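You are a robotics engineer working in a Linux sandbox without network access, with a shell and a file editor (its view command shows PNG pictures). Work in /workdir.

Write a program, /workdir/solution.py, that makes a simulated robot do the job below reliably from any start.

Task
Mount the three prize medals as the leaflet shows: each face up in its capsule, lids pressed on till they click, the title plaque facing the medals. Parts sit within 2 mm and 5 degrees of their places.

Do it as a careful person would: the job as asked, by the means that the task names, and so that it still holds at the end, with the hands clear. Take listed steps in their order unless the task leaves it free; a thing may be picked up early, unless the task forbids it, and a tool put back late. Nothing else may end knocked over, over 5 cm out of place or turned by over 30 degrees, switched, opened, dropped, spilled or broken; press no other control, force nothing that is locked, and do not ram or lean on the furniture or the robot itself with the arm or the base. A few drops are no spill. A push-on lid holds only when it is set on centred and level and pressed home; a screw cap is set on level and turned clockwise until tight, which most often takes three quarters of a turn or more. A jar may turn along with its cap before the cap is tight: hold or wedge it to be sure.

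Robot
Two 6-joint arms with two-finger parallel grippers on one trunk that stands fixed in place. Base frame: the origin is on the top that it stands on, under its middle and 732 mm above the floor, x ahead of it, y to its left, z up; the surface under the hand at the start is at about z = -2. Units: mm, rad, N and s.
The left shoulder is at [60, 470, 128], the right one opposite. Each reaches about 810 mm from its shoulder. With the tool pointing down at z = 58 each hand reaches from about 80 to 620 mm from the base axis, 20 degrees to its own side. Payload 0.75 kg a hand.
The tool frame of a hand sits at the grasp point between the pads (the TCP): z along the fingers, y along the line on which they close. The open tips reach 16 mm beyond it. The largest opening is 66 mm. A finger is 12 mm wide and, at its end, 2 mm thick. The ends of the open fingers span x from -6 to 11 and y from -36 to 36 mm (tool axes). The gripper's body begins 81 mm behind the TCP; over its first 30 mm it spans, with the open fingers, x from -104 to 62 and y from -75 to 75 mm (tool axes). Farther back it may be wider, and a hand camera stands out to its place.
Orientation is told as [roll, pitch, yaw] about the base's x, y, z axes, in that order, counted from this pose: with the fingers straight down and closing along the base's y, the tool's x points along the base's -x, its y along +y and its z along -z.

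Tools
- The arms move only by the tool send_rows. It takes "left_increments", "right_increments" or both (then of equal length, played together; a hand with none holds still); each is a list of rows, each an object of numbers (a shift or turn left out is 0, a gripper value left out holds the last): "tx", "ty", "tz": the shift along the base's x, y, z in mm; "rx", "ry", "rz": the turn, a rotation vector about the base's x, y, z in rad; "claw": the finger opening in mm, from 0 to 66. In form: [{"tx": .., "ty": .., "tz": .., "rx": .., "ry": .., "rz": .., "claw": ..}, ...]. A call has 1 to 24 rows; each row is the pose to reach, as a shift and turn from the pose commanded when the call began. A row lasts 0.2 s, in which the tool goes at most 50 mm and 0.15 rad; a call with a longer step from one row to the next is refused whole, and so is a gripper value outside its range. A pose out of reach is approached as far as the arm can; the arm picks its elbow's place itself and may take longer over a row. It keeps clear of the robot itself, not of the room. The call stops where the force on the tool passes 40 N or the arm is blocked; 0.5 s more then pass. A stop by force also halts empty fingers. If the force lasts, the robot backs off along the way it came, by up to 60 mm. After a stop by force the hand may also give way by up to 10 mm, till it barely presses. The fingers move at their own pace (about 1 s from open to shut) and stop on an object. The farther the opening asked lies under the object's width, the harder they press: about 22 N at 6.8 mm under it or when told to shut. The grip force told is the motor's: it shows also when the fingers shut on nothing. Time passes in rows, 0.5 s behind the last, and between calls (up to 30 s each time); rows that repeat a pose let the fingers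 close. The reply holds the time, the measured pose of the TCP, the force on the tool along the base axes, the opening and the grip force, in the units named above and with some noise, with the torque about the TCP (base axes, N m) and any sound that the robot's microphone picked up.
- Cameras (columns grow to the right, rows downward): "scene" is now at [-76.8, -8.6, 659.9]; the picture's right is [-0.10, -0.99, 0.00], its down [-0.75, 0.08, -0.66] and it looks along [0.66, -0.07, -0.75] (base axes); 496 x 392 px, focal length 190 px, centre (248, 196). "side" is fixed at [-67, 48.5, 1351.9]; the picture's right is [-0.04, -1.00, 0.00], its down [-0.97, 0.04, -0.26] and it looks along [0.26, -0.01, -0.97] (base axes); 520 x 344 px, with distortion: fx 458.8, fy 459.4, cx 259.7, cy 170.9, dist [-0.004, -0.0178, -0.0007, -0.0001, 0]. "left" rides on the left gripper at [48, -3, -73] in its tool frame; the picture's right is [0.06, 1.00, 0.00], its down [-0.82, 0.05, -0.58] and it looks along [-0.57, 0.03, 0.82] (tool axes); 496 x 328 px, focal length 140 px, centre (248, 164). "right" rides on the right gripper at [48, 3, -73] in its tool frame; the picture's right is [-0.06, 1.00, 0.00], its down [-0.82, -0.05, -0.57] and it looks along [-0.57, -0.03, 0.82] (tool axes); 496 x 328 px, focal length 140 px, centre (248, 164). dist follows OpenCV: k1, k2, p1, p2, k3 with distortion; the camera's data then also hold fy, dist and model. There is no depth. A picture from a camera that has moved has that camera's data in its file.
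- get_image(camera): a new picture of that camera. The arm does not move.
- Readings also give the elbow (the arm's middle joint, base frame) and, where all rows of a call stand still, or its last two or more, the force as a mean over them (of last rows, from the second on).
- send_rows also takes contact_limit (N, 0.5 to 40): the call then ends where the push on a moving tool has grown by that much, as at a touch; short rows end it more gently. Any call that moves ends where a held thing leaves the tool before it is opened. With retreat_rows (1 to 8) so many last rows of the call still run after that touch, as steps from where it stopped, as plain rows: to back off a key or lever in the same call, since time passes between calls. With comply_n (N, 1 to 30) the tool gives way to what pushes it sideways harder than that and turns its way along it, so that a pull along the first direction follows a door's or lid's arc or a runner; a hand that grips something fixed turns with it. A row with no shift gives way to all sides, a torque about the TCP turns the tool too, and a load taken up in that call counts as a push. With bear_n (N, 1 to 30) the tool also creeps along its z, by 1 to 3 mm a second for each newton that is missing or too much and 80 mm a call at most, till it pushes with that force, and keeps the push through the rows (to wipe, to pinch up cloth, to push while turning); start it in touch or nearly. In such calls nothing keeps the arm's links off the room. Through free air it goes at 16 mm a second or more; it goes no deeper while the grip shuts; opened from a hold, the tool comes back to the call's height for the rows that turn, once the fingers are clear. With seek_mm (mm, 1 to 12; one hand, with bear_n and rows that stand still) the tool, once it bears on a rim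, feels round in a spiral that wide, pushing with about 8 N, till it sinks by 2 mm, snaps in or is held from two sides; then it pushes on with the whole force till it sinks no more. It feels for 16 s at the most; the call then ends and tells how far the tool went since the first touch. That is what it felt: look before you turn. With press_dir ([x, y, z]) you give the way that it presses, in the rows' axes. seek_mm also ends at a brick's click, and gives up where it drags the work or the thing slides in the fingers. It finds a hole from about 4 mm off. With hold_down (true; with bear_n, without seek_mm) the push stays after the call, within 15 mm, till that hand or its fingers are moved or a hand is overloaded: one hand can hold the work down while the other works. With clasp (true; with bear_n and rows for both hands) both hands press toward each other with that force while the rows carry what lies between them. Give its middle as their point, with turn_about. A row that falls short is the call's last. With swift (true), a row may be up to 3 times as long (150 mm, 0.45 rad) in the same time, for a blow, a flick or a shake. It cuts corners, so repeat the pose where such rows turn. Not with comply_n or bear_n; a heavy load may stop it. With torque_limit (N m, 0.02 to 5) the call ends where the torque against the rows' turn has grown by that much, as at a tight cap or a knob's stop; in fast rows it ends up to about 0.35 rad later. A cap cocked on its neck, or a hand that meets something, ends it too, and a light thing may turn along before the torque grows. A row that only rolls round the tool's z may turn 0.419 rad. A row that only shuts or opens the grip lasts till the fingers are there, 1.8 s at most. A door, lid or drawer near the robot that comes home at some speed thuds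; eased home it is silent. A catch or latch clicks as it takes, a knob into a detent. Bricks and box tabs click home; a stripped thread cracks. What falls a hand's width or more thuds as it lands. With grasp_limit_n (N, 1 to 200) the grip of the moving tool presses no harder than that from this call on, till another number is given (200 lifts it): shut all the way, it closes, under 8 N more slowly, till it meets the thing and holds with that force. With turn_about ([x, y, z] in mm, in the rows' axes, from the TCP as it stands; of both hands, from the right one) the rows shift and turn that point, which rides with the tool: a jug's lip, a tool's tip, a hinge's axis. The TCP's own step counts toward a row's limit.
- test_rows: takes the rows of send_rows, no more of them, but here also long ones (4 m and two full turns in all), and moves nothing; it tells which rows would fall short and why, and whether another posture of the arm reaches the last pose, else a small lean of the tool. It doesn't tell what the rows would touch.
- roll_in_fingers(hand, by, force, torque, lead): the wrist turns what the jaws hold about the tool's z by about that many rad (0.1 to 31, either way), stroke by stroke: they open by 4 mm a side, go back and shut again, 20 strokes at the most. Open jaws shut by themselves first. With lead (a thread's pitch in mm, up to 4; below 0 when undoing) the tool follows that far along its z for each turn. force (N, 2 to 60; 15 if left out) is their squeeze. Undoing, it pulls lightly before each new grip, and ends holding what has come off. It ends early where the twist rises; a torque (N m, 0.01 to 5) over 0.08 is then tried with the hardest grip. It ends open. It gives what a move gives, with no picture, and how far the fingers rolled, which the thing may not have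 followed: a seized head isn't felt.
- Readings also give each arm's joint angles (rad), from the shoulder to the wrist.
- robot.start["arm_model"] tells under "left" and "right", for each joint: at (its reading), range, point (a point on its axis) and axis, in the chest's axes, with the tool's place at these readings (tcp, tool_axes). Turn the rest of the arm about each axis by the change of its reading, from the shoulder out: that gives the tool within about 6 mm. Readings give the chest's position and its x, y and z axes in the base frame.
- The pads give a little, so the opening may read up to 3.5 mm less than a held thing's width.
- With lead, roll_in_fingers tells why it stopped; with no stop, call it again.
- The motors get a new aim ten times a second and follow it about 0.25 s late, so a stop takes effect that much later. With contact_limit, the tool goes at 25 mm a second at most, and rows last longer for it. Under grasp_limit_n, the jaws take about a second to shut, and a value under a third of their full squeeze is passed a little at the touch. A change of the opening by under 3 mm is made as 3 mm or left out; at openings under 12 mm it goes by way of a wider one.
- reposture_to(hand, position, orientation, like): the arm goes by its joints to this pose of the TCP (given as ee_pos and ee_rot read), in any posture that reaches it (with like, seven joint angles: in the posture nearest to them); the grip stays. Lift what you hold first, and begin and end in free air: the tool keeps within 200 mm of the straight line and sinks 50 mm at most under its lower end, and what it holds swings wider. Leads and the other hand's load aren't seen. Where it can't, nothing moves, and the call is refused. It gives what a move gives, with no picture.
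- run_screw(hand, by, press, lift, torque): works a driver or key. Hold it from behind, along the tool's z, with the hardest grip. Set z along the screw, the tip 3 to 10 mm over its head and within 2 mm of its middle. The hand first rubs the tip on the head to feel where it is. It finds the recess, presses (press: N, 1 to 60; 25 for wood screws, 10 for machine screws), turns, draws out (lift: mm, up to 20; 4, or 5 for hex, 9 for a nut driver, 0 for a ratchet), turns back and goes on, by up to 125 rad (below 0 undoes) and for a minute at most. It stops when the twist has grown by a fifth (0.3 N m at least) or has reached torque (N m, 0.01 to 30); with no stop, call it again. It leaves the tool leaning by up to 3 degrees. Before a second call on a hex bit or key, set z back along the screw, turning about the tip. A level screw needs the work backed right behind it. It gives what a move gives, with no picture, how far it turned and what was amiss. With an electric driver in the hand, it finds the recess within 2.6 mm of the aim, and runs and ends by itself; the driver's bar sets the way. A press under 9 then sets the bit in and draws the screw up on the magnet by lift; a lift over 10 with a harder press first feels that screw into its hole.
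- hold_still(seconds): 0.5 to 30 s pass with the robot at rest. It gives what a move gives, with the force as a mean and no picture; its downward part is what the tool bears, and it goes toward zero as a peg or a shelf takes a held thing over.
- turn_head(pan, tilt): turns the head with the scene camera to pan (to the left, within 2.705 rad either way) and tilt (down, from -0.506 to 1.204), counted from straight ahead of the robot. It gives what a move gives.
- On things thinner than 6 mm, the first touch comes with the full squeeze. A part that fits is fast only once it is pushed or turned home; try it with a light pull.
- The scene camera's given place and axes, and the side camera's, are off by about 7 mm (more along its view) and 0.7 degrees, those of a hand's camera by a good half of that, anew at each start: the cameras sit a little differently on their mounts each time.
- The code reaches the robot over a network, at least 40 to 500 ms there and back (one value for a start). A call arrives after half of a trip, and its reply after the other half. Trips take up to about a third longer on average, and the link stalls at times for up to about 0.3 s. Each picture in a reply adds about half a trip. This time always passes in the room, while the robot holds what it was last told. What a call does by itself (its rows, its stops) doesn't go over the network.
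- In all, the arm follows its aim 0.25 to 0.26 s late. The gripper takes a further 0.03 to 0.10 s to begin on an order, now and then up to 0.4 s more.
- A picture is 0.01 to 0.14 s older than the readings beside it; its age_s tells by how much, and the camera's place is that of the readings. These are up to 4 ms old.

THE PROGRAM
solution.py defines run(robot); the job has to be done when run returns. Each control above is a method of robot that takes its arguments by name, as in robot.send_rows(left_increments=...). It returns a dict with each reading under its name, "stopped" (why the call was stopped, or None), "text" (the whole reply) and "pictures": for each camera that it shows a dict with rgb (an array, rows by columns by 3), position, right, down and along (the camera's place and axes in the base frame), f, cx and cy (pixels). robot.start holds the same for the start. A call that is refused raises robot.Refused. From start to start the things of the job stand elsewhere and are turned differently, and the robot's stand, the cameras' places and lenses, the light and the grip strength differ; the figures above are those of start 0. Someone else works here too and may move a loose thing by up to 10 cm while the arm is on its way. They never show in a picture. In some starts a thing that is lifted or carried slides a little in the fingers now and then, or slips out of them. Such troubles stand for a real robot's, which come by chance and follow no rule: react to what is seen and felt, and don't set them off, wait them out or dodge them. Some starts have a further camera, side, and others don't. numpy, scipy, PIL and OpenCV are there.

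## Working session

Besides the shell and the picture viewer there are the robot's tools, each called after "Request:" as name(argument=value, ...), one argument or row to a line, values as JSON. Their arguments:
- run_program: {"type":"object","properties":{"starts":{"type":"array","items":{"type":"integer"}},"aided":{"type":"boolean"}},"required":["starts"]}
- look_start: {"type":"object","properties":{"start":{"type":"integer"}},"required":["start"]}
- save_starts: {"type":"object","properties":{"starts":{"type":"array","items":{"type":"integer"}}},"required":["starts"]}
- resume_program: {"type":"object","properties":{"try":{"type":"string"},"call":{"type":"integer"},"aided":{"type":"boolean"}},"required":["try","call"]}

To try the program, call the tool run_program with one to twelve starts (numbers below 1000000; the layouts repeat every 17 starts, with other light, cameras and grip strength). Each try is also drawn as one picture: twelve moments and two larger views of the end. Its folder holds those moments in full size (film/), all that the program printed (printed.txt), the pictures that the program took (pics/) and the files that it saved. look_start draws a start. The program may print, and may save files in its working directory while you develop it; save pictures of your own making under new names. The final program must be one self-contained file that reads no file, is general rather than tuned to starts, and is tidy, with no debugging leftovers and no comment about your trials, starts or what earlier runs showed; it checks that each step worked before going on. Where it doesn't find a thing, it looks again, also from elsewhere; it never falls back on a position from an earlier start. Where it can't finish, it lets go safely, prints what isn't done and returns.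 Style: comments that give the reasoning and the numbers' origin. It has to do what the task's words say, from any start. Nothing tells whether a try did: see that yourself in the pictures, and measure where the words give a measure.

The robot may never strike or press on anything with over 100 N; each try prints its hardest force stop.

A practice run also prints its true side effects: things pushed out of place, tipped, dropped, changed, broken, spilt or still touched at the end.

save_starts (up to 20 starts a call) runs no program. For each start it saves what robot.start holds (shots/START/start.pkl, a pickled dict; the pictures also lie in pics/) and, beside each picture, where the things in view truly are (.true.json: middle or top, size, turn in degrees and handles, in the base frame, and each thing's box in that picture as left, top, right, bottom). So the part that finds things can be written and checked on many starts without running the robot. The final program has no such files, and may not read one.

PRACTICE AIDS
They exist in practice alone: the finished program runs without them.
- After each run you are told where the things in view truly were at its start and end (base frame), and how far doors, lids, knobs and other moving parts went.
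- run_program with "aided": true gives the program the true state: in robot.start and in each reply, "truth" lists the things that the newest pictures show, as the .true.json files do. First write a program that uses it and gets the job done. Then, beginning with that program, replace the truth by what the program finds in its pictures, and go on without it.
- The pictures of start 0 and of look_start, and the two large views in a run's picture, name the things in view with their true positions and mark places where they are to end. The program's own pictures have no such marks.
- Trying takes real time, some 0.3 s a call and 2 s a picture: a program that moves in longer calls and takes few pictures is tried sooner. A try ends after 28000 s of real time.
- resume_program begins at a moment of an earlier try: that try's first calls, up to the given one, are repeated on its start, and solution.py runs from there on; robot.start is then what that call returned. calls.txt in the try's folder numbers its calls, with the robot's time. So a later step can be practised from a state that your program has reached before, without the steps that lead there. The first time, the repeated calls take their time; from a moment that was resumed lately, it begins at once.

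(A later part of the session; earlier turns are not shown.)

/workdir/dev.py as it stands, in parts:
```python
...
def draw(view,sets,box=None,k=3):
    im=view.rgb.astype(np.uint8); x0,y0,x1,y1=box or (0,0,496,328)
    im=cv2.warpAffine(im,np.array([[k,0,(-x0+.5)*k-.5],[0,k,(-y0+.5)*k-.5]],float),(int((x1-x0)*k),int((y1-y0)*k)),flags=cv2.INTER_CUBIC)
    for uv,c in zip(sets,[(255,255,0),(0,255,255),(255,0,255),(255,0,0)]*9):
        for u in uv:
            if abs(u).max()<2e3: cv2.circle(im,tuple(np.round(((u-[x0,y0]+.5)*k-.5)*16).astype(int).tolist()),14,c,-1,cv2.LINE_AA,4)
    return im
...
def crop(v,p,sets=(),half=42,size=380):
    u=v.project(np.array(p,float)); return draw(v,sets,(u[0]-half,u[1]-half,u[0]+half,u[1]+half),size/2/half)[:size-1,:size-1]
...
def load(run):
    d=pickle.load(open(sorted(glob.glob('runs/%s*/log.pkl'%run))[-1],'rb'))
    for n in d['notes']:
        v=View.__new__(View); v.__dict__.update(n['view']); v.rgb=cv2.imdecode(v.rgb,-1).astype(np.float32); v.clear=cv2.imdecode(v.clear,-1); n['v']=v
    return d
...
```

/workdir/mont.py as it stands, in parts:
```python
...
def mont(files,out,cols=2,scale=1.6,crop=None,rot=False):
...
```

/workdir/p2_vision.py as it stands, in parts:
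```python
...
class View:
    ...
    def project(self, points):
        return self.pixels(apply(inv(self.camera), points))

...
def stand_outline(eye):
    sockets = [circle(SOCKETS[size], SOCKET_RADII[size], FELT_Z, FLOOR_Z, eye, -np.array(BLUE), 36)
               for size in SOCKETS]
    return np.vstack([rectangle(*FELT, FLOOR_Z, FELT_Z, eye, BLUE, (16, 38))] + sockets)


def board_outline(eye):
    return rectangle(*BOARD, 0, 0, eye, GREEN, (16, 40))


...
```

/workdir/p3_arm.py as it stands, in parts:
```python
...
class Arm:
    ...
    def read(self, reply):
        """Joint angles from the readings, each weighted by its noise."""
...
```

Request:
run_program(
  starts=[0],
  aided=true,
)

```text
start 0: the program ran to its end; ended at 828 s after 543 calls; force stops 0; side effects: none; picture: runs/016_start0/film.png
truly, at the start (base frame, mm): small capsule cup middle [248.0, 296.0, 20.0], turned -15.0 degrees; bronze prize medal middle [383.0, 2.0, 23.0], turned -96.0 degrees; large capsule cup middle [267.0, 190.0, 20.0], turned -96.0 degrees; gold prize medal middle [374.0, -87.0, 23.0], turned -96.0 degrees; medium capsule cup middle [316.0, 295.0, 20.0], turned -161.0 degrees; silver prize medal middle [393.0, 97.0, 23.0], turned -96.0 degrees; title plaque middle [428.0, 214.0, 28.0], turned -96.0 degrees; large capsule lid middle [161.0, -301.0, 10.0], turned -45.0 degrees; medium capsule lid middle [169.0, -154.0, 13.0], turned -169.0 degrees; medal stand middle [274.0, 13.0, 25.0], turned -96.0 degrees; medal board middle [319.0, 9.0, 10.0], turned -96.0 degrees; library seal press lever middle [342.0, 585.0, 130.0], turned to -0.0 degrees (shut 0.0, open 26.0); library seal press seal die middle [369.0, 582.0, 56.0], slid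 to -0.0 (shut 0.0, open 16.0); sleeve heat sealer bar middle [627.0, 324.0, 94.0], turned to -0.0 degrees (shut 0.0, open 24.0); medal leaflet middle [584.0, -15.0, 130.0], turned -100.0 degrees; library seal press middle [369.0, 582.0, 48.0], turned -96.0 degrees
truly, at the end (base frame, mm): small capsule cup middle [271.0, 90.0, 36.0], turned -32.0 degrees; bronze prize medal middle [271.0, 91.0, 42.0], turned -93.0 degrees; large capsule cup middle [263.0, 15.0, 36.0], turned -107.0 degrees; gold prize medal middle [264.0, 15.0, 42.0], turned -96.0 degrees; medium capsule cup middle [255.0, -63.0, 36.0], turned 143.0 degrees; silver prize medal middle [255.0, -62.0, 42.0], turned -103.0 degrees; title plaque middle [428.0, 214.0, 28.0], turned -96.0 degrees; small capsule lid middle [381.0, -193.0, 16.0], turned 84.0 degrees; large capsule lid middle [161.0, -301.0, 10.0], turned -45.0 degrees; medium capsule lid middle [169.0, -154.0, 13.0], turned -169.0 degrees; library seal press lever middle [342.0, 585.0, 130.0], turned to -0.0 degrees (shut 0.0, open 26.0); numbering press knob middle [244.0, -562.0, 73.0], turned to -0.0 degrees (shut 0.0, open 18.0); library seal press seal die middle [369.0, 582.0, 56.0], slid to -0.0 (shut 0.0, open 16.0); numbering press middle [248.0, -562.0, 41.0], turned -96.0 degrees; postage printer print key middle [531.0, -380.0, 128.0], slid to -0.0 (shut 0.0, open 3.0); library seal press middle [369.0, 582.0, 48.0], turned -96.0 degrees
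truly, parts that move: library seal press lever turns from 0 (shut) to 26 (open) degrees: -0 at the start, -0 to -0 on the way, -0 at the end; library seal press seal die slides from 0 (shut) to 16 (open) mm: -0 at the start, -0 to -0 on the way, -0 at the end; sleeve heat sealer bar turns from 0 (shut) to 24 (open) degrees: -0 at the start, -0 to -0 on the way, -0 at the end; numbering press knob turns from 0 (shut) to 18 (open) degrees: -0 at the start, -0 to -0 on the way, -0 at the end; postage printer print key slides from 0 (shut) to 3 (open) mm: -0 at the start, -0 to -0 on the way, -0 at the end; coin counting bank zero key slides from 0 (shut) to 3 (open) mm: -0 at the start, -0 to -0 on the way, -0 at the end
Stopped - medium medal: it is not to be found
Not done: medium medal, large lid, small lid, medium lid, title plaque
```

```bash
cd /workdir; wc runs/016_start0/notes.txt; cut -c1-210 runs/016_start0/notes.txt | head -150
```

```text
  169  3686 18319 runs/016_start0/notes.txt
3 stand 0.80
13 left mount 0.92 [-1.4 -1.1  5.1]
13 left [-0.1 -0.2  0.4 -0.4  1.9  3.3] [-1.7 -0.2 -0. ] [[(194, 199), (53, 57)], [(75, 80), (39, 43)], [(78, 90), (25, 34)], [(101, 121), (28, 32)], [(0, 0), (35, 39)]]
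24 right mount 0.81 [-1.3  0.6 -3.9]
24 right [ 0.3  0.4 -0.3 -0.6  2.   4.2] [ 0.4 -1.4  0. ] [[(184, 205), (53, 55)], [(89, 99), (43, 43)], [(101, 106), (30, 35)], [(101, 146), (35, 35)], [(0, 0), (41, 41)]]
24 found medium cup 0.38 0.96 at [ 13.1 282.6  -0.7] t1.9 TRUE [ 12.7 283.9  -0.1] t0
24 found large cup 0.37 0.92 at [-25.3 174.9   1.7] t1.3 TRUE [-25.2 174.6  -0.1] t0
24 found small lid 0.34 0.88 at [ 126.7 -194.2   -2.2] t3.6 TRUE [ 128.1 -194.8   -0.1] t0
24 found large medal 0.32 0.93 at [109.8 -90.2   8.6] t1.9 TRUE [110.2 -89.9   8.9] t0 y0
24 found small medal 0.31 0.97 at [109.6   0.3   7.6] t1.6 TRUE [109.8  -0.4   8.9] t0 y0
24 found small cup 0.30 0.87 at [-54.6 275.6   3.8] t1.8 TRUE [-55.  277.8  -0.1] t0
24 found medium lid 0.30 0.76 at [ -83.9 -177.8   -5. ] t26.2 TRUE [ -84.8 -177.7   -2.6] t27
24 found medium medal 0.29 0.88 at [109.3  95.6   8.4] t1.5 TRUE [110.   95.1   8.9] t0 y0
24 found large lid 0.26 0.76 at [ -79.7 -323.2  -10.2] t13.1 TRUE [ -79.  -323.9   -6. ] t16
24 PLAN large cup 0.00 left yaw -48.58 lean 0.00 direct True
27   free fit [-25.2 175.3  -0. ] 0.48 1.00
27   measure 1.00 96 at [-25.1 175.3  -0.1] t0.0 TRUE [-25.  174.6  -0.1] t0 [(58, 58), (39, 39)]
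30   free fit [-25.4 175.2   0.1] 0.54 0.97
30   measure 0.98 94 at [-25.4 175.3   0.2] t0.0 TRUE [-25.  174.6  -0.1] t0 [(44, 44), (30, 30)]
32   pre [-0.1 -0.1 -0. ] 0.92 err [-0.5  0.8  0.2] miss [-0.1  6.1 -6.   0.1  3.9 -0.4] trim [ 2.8  1.  -2.3 -4.   1.8  5.5]
34   grip 51.40
36   held [ 2.6 -0.1 25.9] [0.5 0.4] 0.90 w 51.40 F [ 0.9  1.1 -4.3] at [-25.2 175.6  25.1] t0.8 TRUE [-25.  175.5  25.9] t0 [(31, 31), (30, 30)]
38   held [ 2.7 -0.1 25.7] [0.3 0.3] 0.88 w 51.40 F [-2.8  7.9 -0.7] at [-11.2   0.7  34. ] t0.4 TRUE [-10.8   0.2  33.9] t1 [(90, 93), (27, 27)]
41   held [ 2.7 -0.1 25.6] [0.2 0.3] 0.87 w 51.40 F [ 0.  -0.7  2.4] at [-9.4 -1.4 25.6] t0.1 TRUE [-9.6 -1.8 25.9] t1 [(85, 92), (26, 26)]
41   hover [ 0.6 -0.7] 4.32 [-0.1 -0.1 -0.2] miss [ 0.7 -1.2  3.4 -0.6  0.   0.7] trim [ 0.6 -1.1  3.  -0.6  0.   0.7]
43   held [ 2.7 -0.1 25.6] [0.1 0.2] 0.87 w 51.40 F [0.3 0.  3.1] at [-10.1   0.4  23.6] t0.1 TRUE [-9.8  0.2 23.9] t1 [(83, 83), (25, 25)]
43   hover [0.1 0.8] 2.31 [ 0.  -0.  -0.1] miss [ 0.3  3.2 -4.7 -0.5  3.7  1.2] trim [ 0.8  0.6  0.7 -0.8  1.9  1.2]
45   held [ 2.7 -0.1 25.6] [0.1 0.2] 0.89 w 51.40 F [0.2 0.  3.2] at [-10.5  -0.2  23.6] t0.1 TRUE [-9.7 -0.7 23.9] t1 [(83, 86), (25, 25)]
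45   hover [-0.3  0.2] 2.28 [ 0.1  0.1 -0.1] miss [ 0.3 -0.6  2.  -2.9 -3.7  2.3] trim [ 0.9  0.2  1.7 -2.3  0.   2.4]
47   sunk at [-10.4   0.5  18.1] t0.4 TRUE [-9.8  0.3 17.9] t5 tips [-10.6   1.   28.2] F [-1.3  4.6  6.5] [(83, 85), (23, 23)]
49   held [ 3.5 -0.2 25.4] [-4.6  0.5] 0.94 w 51.40 F [ 0.8 -0.4 -4. ] at [-11.    1.4  28.6] t5.1 TRUE [-11.2   0.8  28.9] t5 [(82, 85), (27, 27)]
51   held [ 3.5 -0.2 25.3] [-4.9  0.7] 0.94 w 51.40 F [0.9 0.1 2.5] at [-10.5  -1.7  24.9] t0.3 TRUE [-10.6  -1.8  24.9] t0 [(85, 92), (23, 24)]
51   hover [-0.1 -0.6] 3.58 [ 0.3 -0.  -0.1] miss [-3.5 -1.6  1.1  5.3  1.4 -4.6] trim [-2.2 -1.2  2.7  2.5  1.3 -1.7]
53   held [ 3.5 -0.2 25.3] [-4.9  0.7] 0.93 w 51.40 F [ 0.9 -0.3  2.6] at [-10.1   0.4  23.5] t0.1 TRUE [-9.8  0.3 23.9] t0 [(78, 84), (25, 25)]
53   hover [0.4 1.3] 2.21 [0.1 0.  0. ] miss [ 2.4  1.9 -2.4 -1.5 -1.   0.2] trim [-1.  -0.3  1.5  1.7  0.8 -1.6]
55   held [ 3.5 -0.2 25.3] [-4.9  0.7] 0.94 w 51.40 F [1.1 0.8 2.7] at [-10.9   0.3  23.2] t0.2 TRUE [-10.9   0.1  22.9] t0 [(78, 80), (26, 26)]
55   hover [-0.4  1.1] 1.85 [-0.1  0.2 -0.2] miss [ 2.2  3.3 -5.8 -5.1  1.8  7.8] trim [ 0.1  1.4 -1.4 -0.8  1.7  2.3]
57   held [ 3.5 -0.2 25.3] [-4.9  0.7] 0.93 w 51.40 F [0.1 0.9 1.4] at [-10.3  -0.7  22.9] t0.1 TRUE [-9.7 -0.7 22.9] t0 [(79, 87), (24, 24)]
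57   hover [0.2 0.1] 1.62 [0.  0.  0.2] miss [ 0.8 -0.4 -0.4 -1.7  0.  -2.8] trim [ 0.5  1.2 -1.6 -1.6  1.7  0.9]
59   sunk at [-10.7   0.5  16.6] t0.7 TRUE [-10.9   0.2  16.9] t1 tips [-10.9   1.   26.4] F [ 0.3 -0.7  3. ] [(82, 83), (22, 22)]
64   verify 1.00 [-0.2  0.4 -0.1] 0.45 at [-10.5   0.4  15.9] t0.4 TRUE [-9.9  0.2 15.9] t0 [(111, 112), (36, 36)]
64   cup at [-0.1  0.5 -0. ]
64 PLAN small cup 0.01 left yaw -38.19 lean 0.00 direct True
66   free fit [-55.1 277.1  -0.5] 0.82 1.00
66   measure 1.00 96 at [-54.9 277.   -0.6] t0.0 TRUE [-54.9 278.1  -0.1] t0 [(3, 3), (31, 34)]
69   free fit [-55.8 278.1  -1.1] 0.64 0.93
69   measure 0.90 86 at [-56.  278.2  -0.7] t0.0 TRUE [-54.9 278.1  -0.1] t0 [(0, 0), (14, 18)]
71   pre [-0.1 -0.3 -0.1] 0.97 err [-0.5 -0.   0.4] miss [-2.5  0.4  0.2  0.4 -1.6  1.3] trim [-5.3 -3.5  0.6  1.3 -0.3 -6.8]
73   grip 37.10
75   held [ 3.  -0.1 26.1] [-0.1  0.1] 0.89 w 37.10 F [ 0.4  0.  -4.2] at [-56.  277.5  26.2] t0.1 TRUE [-55.7 277.   26.9] t0 [(0, 0), (16, 19)]
77   held [ 2.9 -0.1 26.1] [0.1 0.2] 0.93 w 37.10 F [-2.7  6.7 -0.7] at [-10.3  75.7  36. ] t0.3 TRUE [-10.5  74.5  35.9] t0 [(52, 60), (23, 25)]
80   held [ 2.9 -0.1 26. ] [-0.   0.3] 0.94 w 37.10 F [ 1.1 -0.7  1.6] at [-9.4 74.7 25.2] t0.1 TRUE [-9.4 73.7 24.9] t0 [(51, 59), (22, 23)]
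80   hover [ 0.5 -0.6] 3.87 [ 0.1 -0.  -0.1] miss [-0.8 -1.7  3.3  1.3  0.1 -2.2] trim [-0.7 -1.5  3.   1.2  0.1 -1.9]
82   held [ 3.  -0.1 26. ] [-0.1  0.4] 0.93 w 37.10 F [-0.2 -0.9  2.1] at [-10.9  76.4  23.2] t0.0 TRUE [-10.6  75.6  22.9] t0 [(45, 45), (20, 21)]
82   hover [-0.7  0.7] 1.90 [ 0.  -0.  -0.3] miss [-0.6  2.3 -4.1  0.2  2.   2.6] trim [-1.  -0.4  1.   1.3  1.1 -0.7]
84   held [ 3.  -0.1 26. ] [-0.1  0.4] 0.94 w 37.10 F [0.2 0.2 3.6] at [-10.1  75.4  23.3] t0.0 TRUE [-9.5 74.7 23.9] t0 [(46, 54), (21, 22)]
84   hover [ 0.  -0.3] 2.02 [-0.   0.  -0.1] miss [ 0.1 -1.   2.  -1.1 -1.5  0.6] trim [-0.9 -0.9  2.   0.7  0.4 -0.4]
86   sunk at [-11.2  76.9  16.1] t0.8 TRUE [-10.7  75.7  15.9] t0 tips [-11.2  77.1  26.5] F [-0.2  1.5  5.9] [(42, 42), (20, 21)]
91   verify 1.00 [-0.4  0.3 -0.6] 1.18 at [-10.7  76.4  15.4] t1.2 TRUE [-10.6  75.4  15.9] t0 [(76, 77), (35, 38)]
91   cup at [-0.5  0.8 -0.1]
91 PLAN medium cup 0.57 left yaw -15.08 lean 0.12 direct True
93   free fit [ 12.5 283.3  -1. ] 0.28 1.00
93   measure 1.00 96 at [ 12.4 283.3  -0.6] t0.0 TRUE [ 12.9 284.1  -0.1] t0 [(21, 21), (29, 30)]
96   free fit [ 12.  283.9  -0.7] 0.71 0.95
96   measure 0.96 92 at [ 12.3 283.9  -0.8] t0.1 TRUE [ 12.9 284.1  -0.1] t0 [(1, 1), (17, 22)]
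98   pre [-0.4 -0.2  0.1] 0.95 err [ 0.1 -0.3 -0.2] miss [-3.8  0.3 -0.8  4.3  1.7 -4.2] trim [-0.1 -2.   1.2  0.1 -2.  -2.7]
100   grip 44.30
102   held [ 4.6 -0.2 25.3] [-7.5  0.4] 0.98 w 44.30 F [ 0.8 -0.5 -3.2] at [ 12.8 282.9  26.4] t0.5 TRUE [ 12.9 283.1  27.9] t0 [(6, 6), (8, 12)]
105   held [ 4.7 -0.1 25.2] [-7.4  0.4] 0.96 w 44.30 F [-4.1 10.8 -1.2] at [-11.9 -79.3  45.3] t0.1 TRUE [-11.6 -79.4  45.9] t0 [(42, 45), (22, 23)]
108   held [ 4.7 -0.2 25.2] [-7.4  0.4] 0.98 w 44.30 F [-0.4 -1.7  1.6] at [-10.  -79.9  26.3] t0.2 TRUE [ -9.6 -79.2  26.9] t1 [(40, 41), (21, 21)]
108   hover [ 0.1 -1.1] 5.01 [-0.2 -0.1 -0.4] miss [-0.6  0.1  3.4 -2.2  1.   6.1] trim [-0.6  0.1  3.  -2.   0.9  5.5]
110   held [ 4.7 -0.2 25.1] [-7.5  0.4] 0.95 w 44.30 F [ 1.9 -1.3  2. ] at [ -9.8 -76.9  23.1] t0.3 TRUE [ -9.8 -77.1  22.9] t0 [(33, 38), (20, 20)]
110   hover [0.5 1.4] 1.79 [0.2 0.1 0.1] miss [ 1.6  0.3 -1.7 -1.7 -0.3  0.5] trim [ 0.2  0.3  2.2 -2.8  0.7  5.7]
112   held [ 4.7 -0.2 25.1] [-7.4  0.4] 0.98 w 44.30 F [ 0.9 -2.2  1.8] at [-10.3 -79.   23.3] t0.2 TRUE [ -9.7 -78.2  23.9] t1 [(39, 40), (19, 21)]
112   hover [-0.1 -0.7] 2.01 [-0.  -0.2 -0.1] miss [-0.3  0.5 -1.   0.6 -0.2 -2.1] trim [ 0.1  0.5  1.7 -2.5  0.6  4.7]
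114   held [ 4.7 -0.2 25.1] [-7.4  0.4] 0.96 w 44.30 F [ 0.9 -1.5  2.8] at [ -9.  -77.9  23.6] t0.2 TRUE [ -8.8 -77.1  23.9] t1 [(36, 38), (19, 20)]
114   hover [1.3 0.5] 2.33 [ 0.1 -0.2  0. ] miss [ 1.  -0.1  0.9  2.2 -1.4 -0.4] trim [ 0.6  0.4  2.2 -1.4 -0.1  4.5]
116   held [ 4.7 -0.2 25.1] [-7.5  0.4] 0.95 w 44.30 F [1.1 0.1 2.9] at [-10.4 -76.9  23. ] t0.2 TRUE [ -9.8 -77.1  22.9] t0 [(31, 33), (21, 21)]
116   hover [-0.1  1.4] 1.72 [0.2 0.1 0. ] miss [ 0.8  1.4 -3.3 -1.2  0.2 -0.8] trim [ 1.   1.2  0.5 -2.1  0.   4.1]
118   held [ 4.7 -0.2 25.1] [-7.5  0.4] 0.96 w 44.30 F [ 0.7 -1.2  2. ] at [-10.2 -77.7  22.8] t0.3 TRUE [ -9.8 -77.2  22.9] t1 [(30, 37), (21, 21)]
118   hover [0.1 0.6] 1.50 [ 0.1 -0.3 -0. ] miss [-1.3  1.3 -3.5  4.4  3.2 -2. ] trim [ 0.3  1.8 -1.3  0.1  1.6  3.1]
120   sunk at [-10.3 -77.6  18. ] t0.5 TRUE [ -9.8 -77.1  17.9] t6 tips [-10.2 -77.8  27.7] F [-0.9  5.1  4.7] [(35, 37), (20, 20)]
122   held [ 5.8 -0.1 24.7] [-13.4   0.2] 0.99 w 44.30 F [ 0.   0.1 -2.8] at [-10.6 -78.1  29. ] t6.7 TRUE [-10.  -78.2  29. ] t6 [(39, 41), (21, 22)]
124   held [ 5.9 -0.1 24.6] [-13.5   0.1] 0.96 w 44.30 F [ 0.6 -1.7  1.5] at [-11.3 -79.3  23.5] t0.4 TRUE [-10.6 -79.2  23.9] t0 [(36, 38), (20, 21)]
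124   hover [-0.8 -0.4] 2.15 [ 0.4 -0.  -0. ] miss [-2.7 -3.7  0.2  2.1 -1.5 -3.5] trim [-2.1 -1.5 -1.1  2.   0.3 -0.1]
126   held [ 5.9 -0.1 24.6] [-13.5   0.1] 0.95 w 44.30 F [ 0.1 -1.   2.5] at [ -9.4 -79.2  25.3] t0.2 TRUE [ -8.6 -79.1  25.9] t1 [(36, 42), (21, 21)]
126   hover [ 1.  -0.1] 4.05 [-0.2 -0.1 -0. ] miss [ 1.6  2.2  2.3 -3.6  0.9  2.2] trim [-1.3 -0.4  0.1  0.3  0.7  1. ]
128   held [ 5.9 -0.1 24.6] [-13.5   0.1] 0.95 w 44.30 F [ 1.1 -0.7  2.7] at [ -9.6 -79.2  24.2] t0.1 TRUE [ -9.6 -79.2  23.9] t1 [(39, 40), (20, 21)]
128   hover [ 0.9 -0.2] 2.93 [ 0.1 -0.1  0. ] miss [ 0.5 -3.1  8.6  0.8 -6.9  0.7] trim [-1.1 -1.9  4.4  0.6 -2.7  1.4]
130   held [ 5.9 -0.1 24.6] [-13.5   0.1] 0.96 w 44.30 F [-0.3  0.   2.9] at [-11.3 -78.4  24.1] t0.2 TRUE [-10.7 -78.2  23.9] t0 [(34, 39), (21, 21)]
130   hover [-0.8  0.6] 2.79 [0.2 0.1 0.1] miss [-0.4  0.8  1.9 -1.6 -6.1 -2.2] trim [-1.3 -1.6  5.4 -0.2 -5.8  0.3]
132   held [ 5.9 -0.1 24.5] [-13.6   0. ] 0.96 w 44.30 F [-0.5  0.   1.7] at [-10.2 -78.2  23.2] t0.2 TRUE [ -9.8 -77.2  22.9] t1 [(34, 38), (20, 21)]
132   hover [0.4 0.6] 1.89 [-0.1 -0.2  0.1] miss [  0.8   4.8 -10.3   0.4   9.9  -2. ] trim [-0.9  0.8  0.2 -0.  -0.8 -0.7]
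134   held [ 6.  -0.  24.6] [-13.9  -0. ] 0.95 w 43.80 F [ 1.7 -0.5  3.5] at [ -9.7 -78.6  23.6] t0.2 TRUE [ -9.7 -78.1  23.9] t1 [(39, 43), (21, 21)]
134   hover [0.8 0.2] 2.30 [0.2 0.  0.1] miss [ 1.1  1.2 -0.9 -0.3  2.6 -0.1] trim [-0.4  1.4 -0.2 -0.1  0.5 -0.8]
136   held [ 5.9 -0.  24.7] [-13.8   0. ] 0.95 w 43.80 F [ 0.6 -0.9  2.5] at [-10.1 -79.9  23. ] t0.1 TRUE [ -9.6 -79.2  22.9] t1 [(37, 44), (21, 21)]
136   hover [ 0.5 -1.1] 1.65 [-0.1 -0.  -0.3] miss [ 0.5 -3.6  4.9 -3.4 -0.3  6.1] trim [-0.1 -0.4  2.3 -1.8  0.4  2.3]
138   held [ 5.9 -0.1 24.7] [-13.8  -0. ] 0.96 w 43.80 F [ 0.7 -1.7  2.3] at [-10.3 -77.4  23.7] t0.3 TRUE [ -9.8 -77.1  23.9] t1 [(28, 34), (21, 21)]
138   hover [0.2 1.5] 2.44 [ 0.3 -0.1  0.1] miss [ 0.1  1.2 -0.9  1.5 -2.1 -3.2] trim [-0.1  0.2  1.8 -1.1 -0.7  0.7]
140   held [ 5.9 -0.  24.7] [-13.8  -0.1] 0.95 w 43.80 F [ 0.4 -0.8  2.6] at [-10.4 -79.4  23.7] t0.2 TRUE [ -9.7 -78.2  23.9] t1 [(37, 42), (19, 21)]
140   hover [ 0.2 -0.5] 2.39 [-0.2 -0.1  0.1] miss [ 0.5  1.2 -2.1 -1.1  2.8 -1.1] trim [ 0.2  0.9  0.7 -1.6  0.7  0.1]
142   sunk at [-10.8 -77.4  16.1] t0.5 TRUE [-10.8 -77.2  15.9] t0 tips [-10.6 -77.7  25.6] F [-1.6  6.1  3.7] [(34, 36), (19, 21)]
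147   verify 1.00 [ 0.1 -0.1  0. ] 0.40 at [-10.4 -78.2  16. ] t0.4 TRUE [ -9.8 -78.2  15.9] t0 [(52, 55), (31, 31)]
147   cup at [ 0.1 -0.1  0. ]
147 PLAN large medal 0.16 right yaw 57.15 lean 0.12 direct True
151   free fit [111.6 -90.    9.5] 1.42 1.00
151   measure 0.96 46 at [111.7 -89.9   9.1] t0.0 TRUE [110.1 -89.8   8.9] t0 y0 [(28, 42), (34, 35)]
154   free fit [112.7 -90.4   8.7] 1.56 0.98
154   measure 0.98 47 at [112.9 -90.2   8.4] t0.1 TRUE [110.1 -89.8   8.9] t0 y0 [(13, 14), (19, 19)]
156   pre [ 0.1 -0.1 -0.1] 1.00 err [-0.5 -0.9  1.1] miss [-1.1  6.3 -8.8  3.   5.8 -5.3] trim [ 1.6  1.3  1.  -1.8 -2.9  1.7]
158   pre [ 0.1 -0.  -0.4] 0.96 err [0.2 0.3 1.3] miss [-0.6 -2.5  6.8  1.2 -6.6 -4.1] trim [ 1.2 -0.2  5.1 -1.1 -6.9 -0.7]
160   pre [ 0.1 -0.3  0.2] 0.94 err [0.4 0.1 0.4] miss [ 1.4  1.7 -2.4 -2.5  4.5 -0.2] trim [ 2.   0.8  3.6 -2.6 -4.2 -0.9]
162   grip 44.20
164   held [ 4.5  0.  17.9] [-8.3 -0.3] 1.00 w 44.20 F [ 0.9  1.1 -5.2] at [112.8 -93.6  30.8] t2.4 TRUE [110.3 -91.9  30.9] t1 y0 [(19, 19), (16, 16)]
166   held [ 4.6 -0.  17.6] [-7.8 -0.3] 0.89 w 44.20 F [-3.  -9.7 -1.7] at [-12.6   0.6  48.3] t0.8 TRUE [-12.    2.1  46.9] t2 y0 [(48, 59), (16, 27)]
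169   held [ 4.8 -0.  17.3] [-8.3 -0.3] 0.91 w 44.20 F [1.  1.4 2.8] at [-9.7  0.9 38.2] t0.5 TRUE [-9.1  2.3 36.9] t1 y0 [(48, 54), (16, 25)]
169   hover [ 0.5 -0.4] 5.18 [-0.4  0.3 -0.3] miss [ 1.8 -1.3  4.5 -2.2 -4.5 -0.6] trim [ 1.6 -1.2  4.  -1.9 -4.1 -0.5]
171   held [ 4.5  0.1 17.9] [-7.9 -0.4] 0.86 w 44.20 F [0.2 1.5 1.7] at [-10.3  -0.   34.9] t0.5 TRUE [-9.8  0.3 33.9] t2 y1 [(48, 51), (15, 25)]
171   hover [ 0.1 -0.8] 1.87 [ 0.4 -0.3  0.1] miss [-0.6  3.2 -5.9  1.8  3.3  2.5] trim [ 1.3  0.4  1.1 -1.  -2.4  0.7]
173   held [ 4.6 -0.  17.8] [-7.9 -0.6] 0.91 w 44.20 F [0.2 1.4 2.6] at [-11.1   0.9  35.8] t0.2 TRUE [-11.    2.1  34.9] t1 y0 [(46, 50), (15, 25)]
173   hover [-0.8  0. ] 2.79 [ 0.1  0.2 -0.1] miss [-1.6  0.6 -0.1 -0.3  0.7  0. ] trim [ 0.5  0.7  1.  -1.1 -2.1  0.7]
175   held [ 4.6  0.1 17.9] [-7.9 -0.6] 0.94 w 44.20 F [0.3 1.7 2.6] at [-10.1   1.   34.7] t0.0 TRUE [-10.    2.2  33.9] t1 y0 [(47, 50), (16, 25)]
175   hover [0.3 0.2] 1.72 [ 0.   0.  -0.1] miss [ 0.1 -2.1  1.9  0.8 -0.9 -0.5] trim [ 0.6 -0.3  2.  -0.7 -2.5  0.5]
177   sunk at [-10.6   0.2  32. ] t0.2 TRUE [-9.9  1.2 30.9] t1 y0 tips [-10.    0.9  34.5] F [-0.8 -3.7  2.8] [(50, 50), (16, 25)]
182   verify 0.81 [ 0.4 -0.2  2.7] 6.33 at [-10.1   0.3  30.4] t6.3 TRUE [-9.6  0.3 27.9] t0 y0 [(65, 67), (30, 36)]
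182 PLAN small medal 0.55 left yaw -50.01 lean 0.12 direct True
185   free fit [108.2   2.1   7.1] 2.86 1.00
185   measure 1.00 48 at [107.7   2.6   8.8] t0.0 TRUE [109.9  -0.4   8.9] t0 y0 [(27, 51), (27, 27)]
188   free fit [108.2   2.2   7.8] 1.50 0.96
188   measure 0.96 46 at [108.2   2.2   8.1] t0.1 TRUE [109.9  -0.4   8.9] t0 y0 [(11, 14), (14, 14)]
190   pre [-0.  -0.1 -0.5] 0.98 err [-2.   1.  -0.6] miss [ -2.1   8.1 -19.    0.3  12.4  -2.8] trim [ 0.3  3.4 -6.1 -1.   4.2  4.3]
192   pre [ 0.2 -0.1 -0.2] 0.96 err [ 0.5 -0.6  0.6] miss [ 0.4  0.   1.5 -0.6  3.  -3. ] trim [ 0.6  3.4 -5.2 -1.4  6.   2.5]
194   grip 30.20
196   held [ 3.7 -0.1 18.1] [-9.1  0.2] 1.00 w 30.20 F [ 1.  -0.3 -4.9] at [107.6   3.3  29.8] t3.3 TRUE [109.7   0.7  30.9] t0 y0 [(13, 17), (12, 12)]
198   held [ 3.7 -0.4 18. ] [-9.   0.5] 0.94 w 30.20 F [ 3.6 -6.  -1.3] at [-8.7 75.8 46.5] t0.2 TRUE [-7.5 74.9 46.9] t3 y0 [(46, 47), (17, 22)]
201   held [ 3.9 -0.3 17.5] [-9.2  0.7] 0.97 w 30.20 F [ 0.5 -0.1  2.4] at [-10.4  76.   37.6] t0.3 TRUE [-9.6 74.7 37.9] t3 y0 [(34, 43), (17, 21)]
201   hover [-0.1  0. ] 4.63 [-0.1  0.3 -0.2] miss [-0.1  0.6 -0.2 -2.4  2.4  5.1] trim [-0.1  0.6 -0.2 -2.2  2.2  4.6]
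203   sunk at [-10.4  76.3  31.9] t0.6 TRUE [-9.7 75.7 31.9] t2 y0 tips [-10.   76.2  34. ] F [ 0.3 -0.3  3.4] [(42, 42), (15, 19)]
208   verify 0.62 [-0.5  0.7  5.3] 8.09 at [-11.4  77.4  33. ] t8.1 TRUE [-10.5  76.3  27.9] t0 y3 [(67, 67), (36, 40)]
208 PLAN medium medal 0.65 left yaw -57.14 lean 0.12 direct True
210   free fit [108.8  95.7   7.9] 1.03 0.96
210   measure 0.98 47 at [108.8  95.8   8.4] t0.0 TRUE [110.   95.2   8.9] t0 y0 [(19, 38), (29, 36)]
213   free fit [109.1  95.9   8.2] 2.46 0.96
213   measure 0.94 45 at [109.4  95.6   7.8] t0.1 TRUE [110.   95.2   8.9] t0 y0 [(8, 14), (18, 18)]
215   pre [ 0.  -0.3 -0.2] 0.96 err [1.7 1.1 0.6] miss [ 2.4  2.3 -3.5  1.   7.9  0.9] trim [-2.  -1.6  4.3  0.7 -1.5 -3.8]
217   pre [-0.3  0.2 -0.1] 0.94 err [ 0.4  0.4 -0.6] miss [ 1.4 -0.7 -2.4 -1.9  4.4  2. ] trim [-1.1 -2.1  2.8 -0.5  1.2 -2.6]
219   grip 37.10
221   held [ 4.5 -0.1 16.9] [-8.6  0.2] 1.00 w 37.10 F [-0.1  0.6 -4. ] at [109.1  96.9  30.7] t2.7 TRUE [109.9  95.3  31.9] t0 y0 [(13, 19), (14, 14)]
223   held [ 4.6 -0.2 16.7] [-8.8  0.5] 0.82 w 37.10 F [-3.1 11.6 -1.4] at [-11.9 -79.   47.1] t0.5 TRUE [-11.5 -80.4  46.9] t2 y-1 [(29, 30), (22, 22)]
226   held [ 4.7 -0.2 16.5] [-8.9  0.7] 0.91 w 37.10 F [ 0.6 -1.2  2. ] at [ -9.9 -79.4  37.9] t0.2 TRUE [ -9.5 -80.2  37.9] t3 y-1 [(33, 33), (20, 20)]
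```

```bash
cd /workdir && cut -c1-200 runs/016_start0/notes.txt | tail -19; cat > t2.py <<'E'
exec(open('dev.py').read())
d=load('016'); ims=[]
for n in d['notes']:
    if n['n'] in (151,171,185,210) :
        v=n['v']; e=v.camera[:3,3]
        ims.append(draw(v,[v.project(stand_outline(e)[:,:3]),v.project(board_outline(e)[:,:3])],(0,0,496,190),1.62))
for n in d['notes'][1:3]:
        v=n['v']; e=v.camera[:3,3]
        ims.append(draw(v,[v.project(stand_outline(e)[:,:3]),v.project(board_outline(e)[:,:3])],(0,0,496,190),1.62))
mont(ims,'v/a.png',2,1)
E
python3 t2.py
```

```text
226   hover [ 0.1 -0.6] 4.92 [-0.1  0.2 -0.2] miss [ 0.2 -3.1  7.6 -1.6 -3.8  3.5] trim [ 0.2 -2.8  6.9 -1.4 -3.4  3.2]
228   held [ 4.7 -0.2 16.5] [-8.8  0.7] 0.97 w 37.10 F [ 1.6 -0.9  2.2] at [-10.1 -78.9  35.1] t0.0 TRUE [ -9.5 -80.2  34.9] t3 y-1 [(35, 35), (20, 20)]
228   hover [ 0.1 -0.4] 2.08 [-0.   0.  -0.1] miss [-0.4 -2.4  4.6  0.2 -2.7  1.3] trim [-0.  -4.   9.2 -1.3 -4.8  3.8]
230   held [ 4.7 -0.2 16.5] [-8.8  0.9] 0.94 w 37.10 F [ 0.6 -2.1  2.6] at [-11.1 -77.8  33.6] t0.3 TRUE [-10.6 -79.3  32.9] t2 y-1 [(36, 38), (20, 20)]
230   hover [-0.8  0.4] 0.63 [ 0.1  0.2 -0.1] miss [-1.  -1.4 -2.  -0.9 -0.6  1.3] trim [-0.5 -4.7  8.1 -1.8 -5.1  4.5]
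232   held [ 4.7 -0.2 16.5] [-8.7  1. ] 0.97 w 37.10 F [ 1.3 -0.3  2.6] at [-10.9 -78.   34. ] t0.3 TRUE [ -9.6 -79.2  33.9] t3 y-1 [(36, 37), (18, 20)]
232   hover [-0.6  0.3] 0.99 [-0.1 -0.2 -0.2] miss [ -2.4   3.9 -10.    3.4   7.8  -2.5] trim [-1.7 -2.8  3.2 -0.1 -1.2  3.2]
233    !! send_rows None stopped in row 8 (left hand): the held thing left the tool; the commanded pose is now the measured one
233 TROUBLE medium medal Trouble('the arm stopped: stopped in row 8 (left hand): the held thing left the tool; the commanded pose is now the measured one')
244 found title plaque 0.19 0.59 at [133.  214.9  -0.9] t2.6 TRUE [133.4 215.1   0.4] t0 y0
276 TROUBLE medium medal Trouble('it is not to be found')
314 TROUBLE medium medal Trouble('it is not to be found')
352 TROUBLE medium medal Trouble('it is not to be found')
390 TROUBLE medium medal Trouble('it is not to be found')
428 TROUBLE medium medal Trouble('it is not to be found')
466 TROUBLE medium medal Trouble('it is not to be found')
504 TROUBLE medium medal Trouble('it is not to be found')
542 TROUBLE medium medal Trouble('it is not to be found')
543 END real 836.88 cpu 52.58
```

View /workdir/v/a.png

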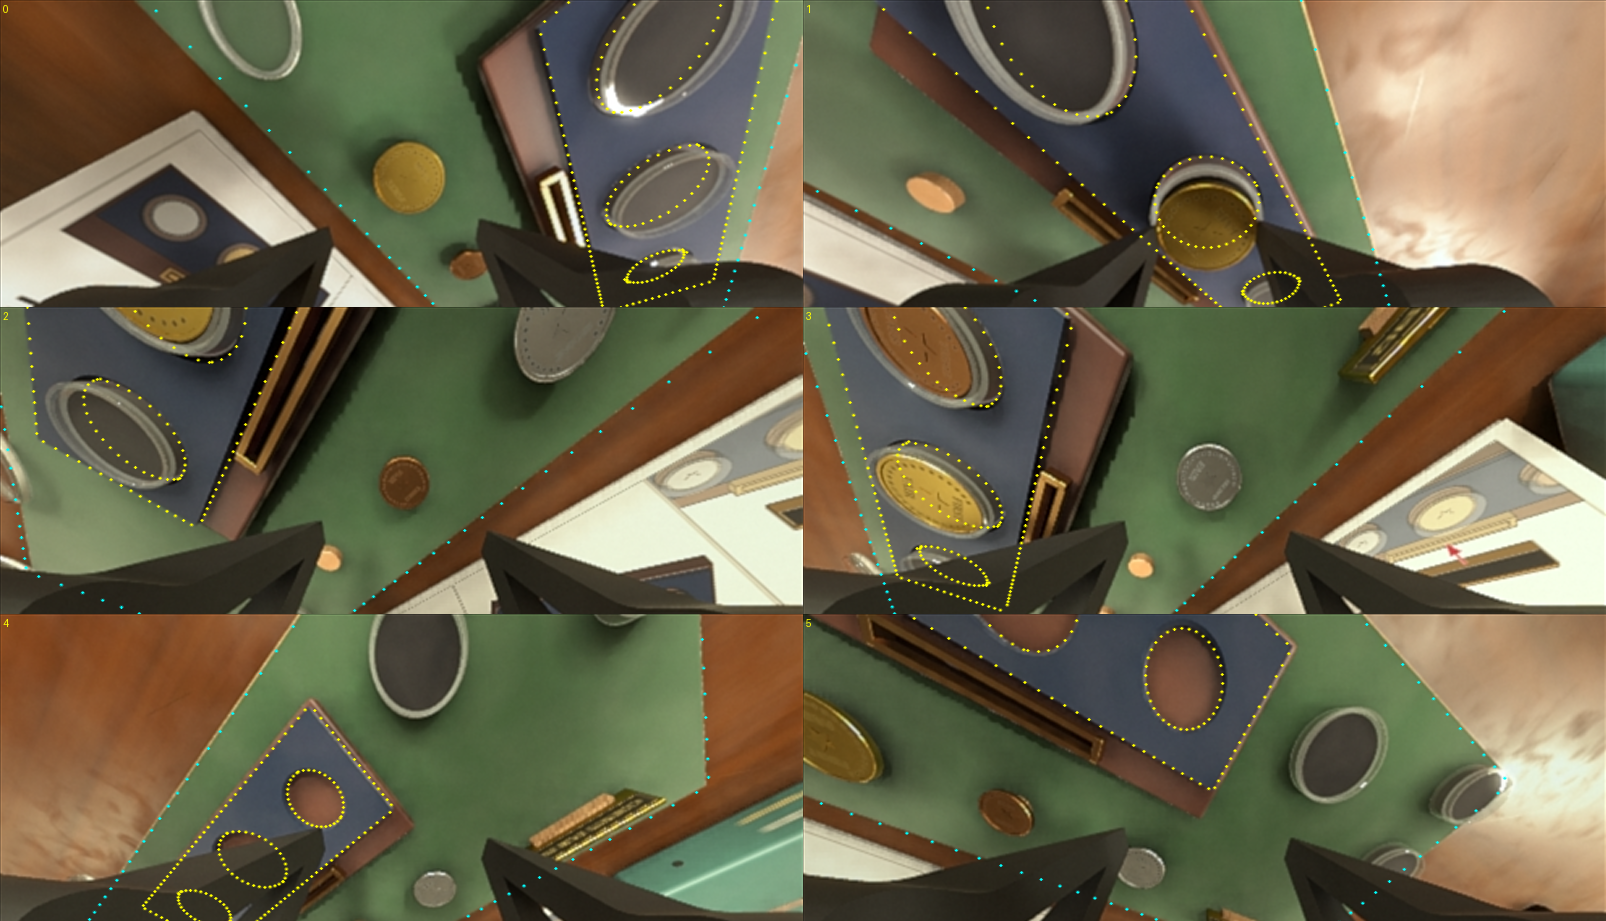

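```bash
cd /workdir && python3 - <<'E'
exec(open('dev.py').read())
d=load('016'); ims=[]
print(d['calls'][232][2]['text'][:900])
for n in d['notes']:
    if n['n'] in (160,175,177,182,192,201,203,208,217,221,232):
        v=n['v']; c=n['sets'][0].mean(0); im=draw(v,[n['sets'][0][::3]],(c[0]-50,c[1]-50,c[0]+50,c[1]+50),4)[:399,:399].copy(); cv2.putText(im,'%d %s'%(n['n'],n['tag']),(20,12),0,.4,(255,255,255)); ims.append(im)
n=[n for n in d['notes'] if n['tag']=='search'][7]; ims.append(crop(n['v'],(-10,-40,30),half=70,size=400))
mont(ims,'v/a.png',4,1)
E
```

```text
clock: 364.1
left_ee_pos: [252.1, -69.2, 69.3]
left_ee_rot: [0.005, -0.18, -1.147]
left_force: [-1.2, 3.2, -0.7]
left_torque: [-0.07, -0.07, 0.01]
left_gripper_width: 8.2
left_finger_force: 0.2
left_joint angles: [1.236, 0.714, 0.0, 1.026, -0.023, 1.223, 0.094]
left_elbow: [139.1, 242.1, 316.1]
right_ee_pos: [288.9, -430.8, 242.0]
right_ee_rot: [0.0, -0.009, 0.004]
right_force: [1.1, -0.2, 1.1]
right_torque: [-0.01, 0.07, 0.03]
right_gripper_width: 65.9
right_finger_force: 0.1
right_joint angles: [0.171, -0.424, 0.0, 1.943, 0.0, 1.614, 0.166]
right_elbow: [-7.9, -482.1, 426.0]
left joints allow a turn about the tool's z of: [3.142, -2.967]
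chest position: [0.1, 0.1, 128.1]
chest axes: [[1.0, 0.0, 0.0], [0.0, 1.0, 0.0], [0.0, 0.0, 1.0]]
head pan, tilt: [-0.103, 0.848]
stopped in row 8 (left hand): the held thing left the tool; the commanded pose is now the measured one
```

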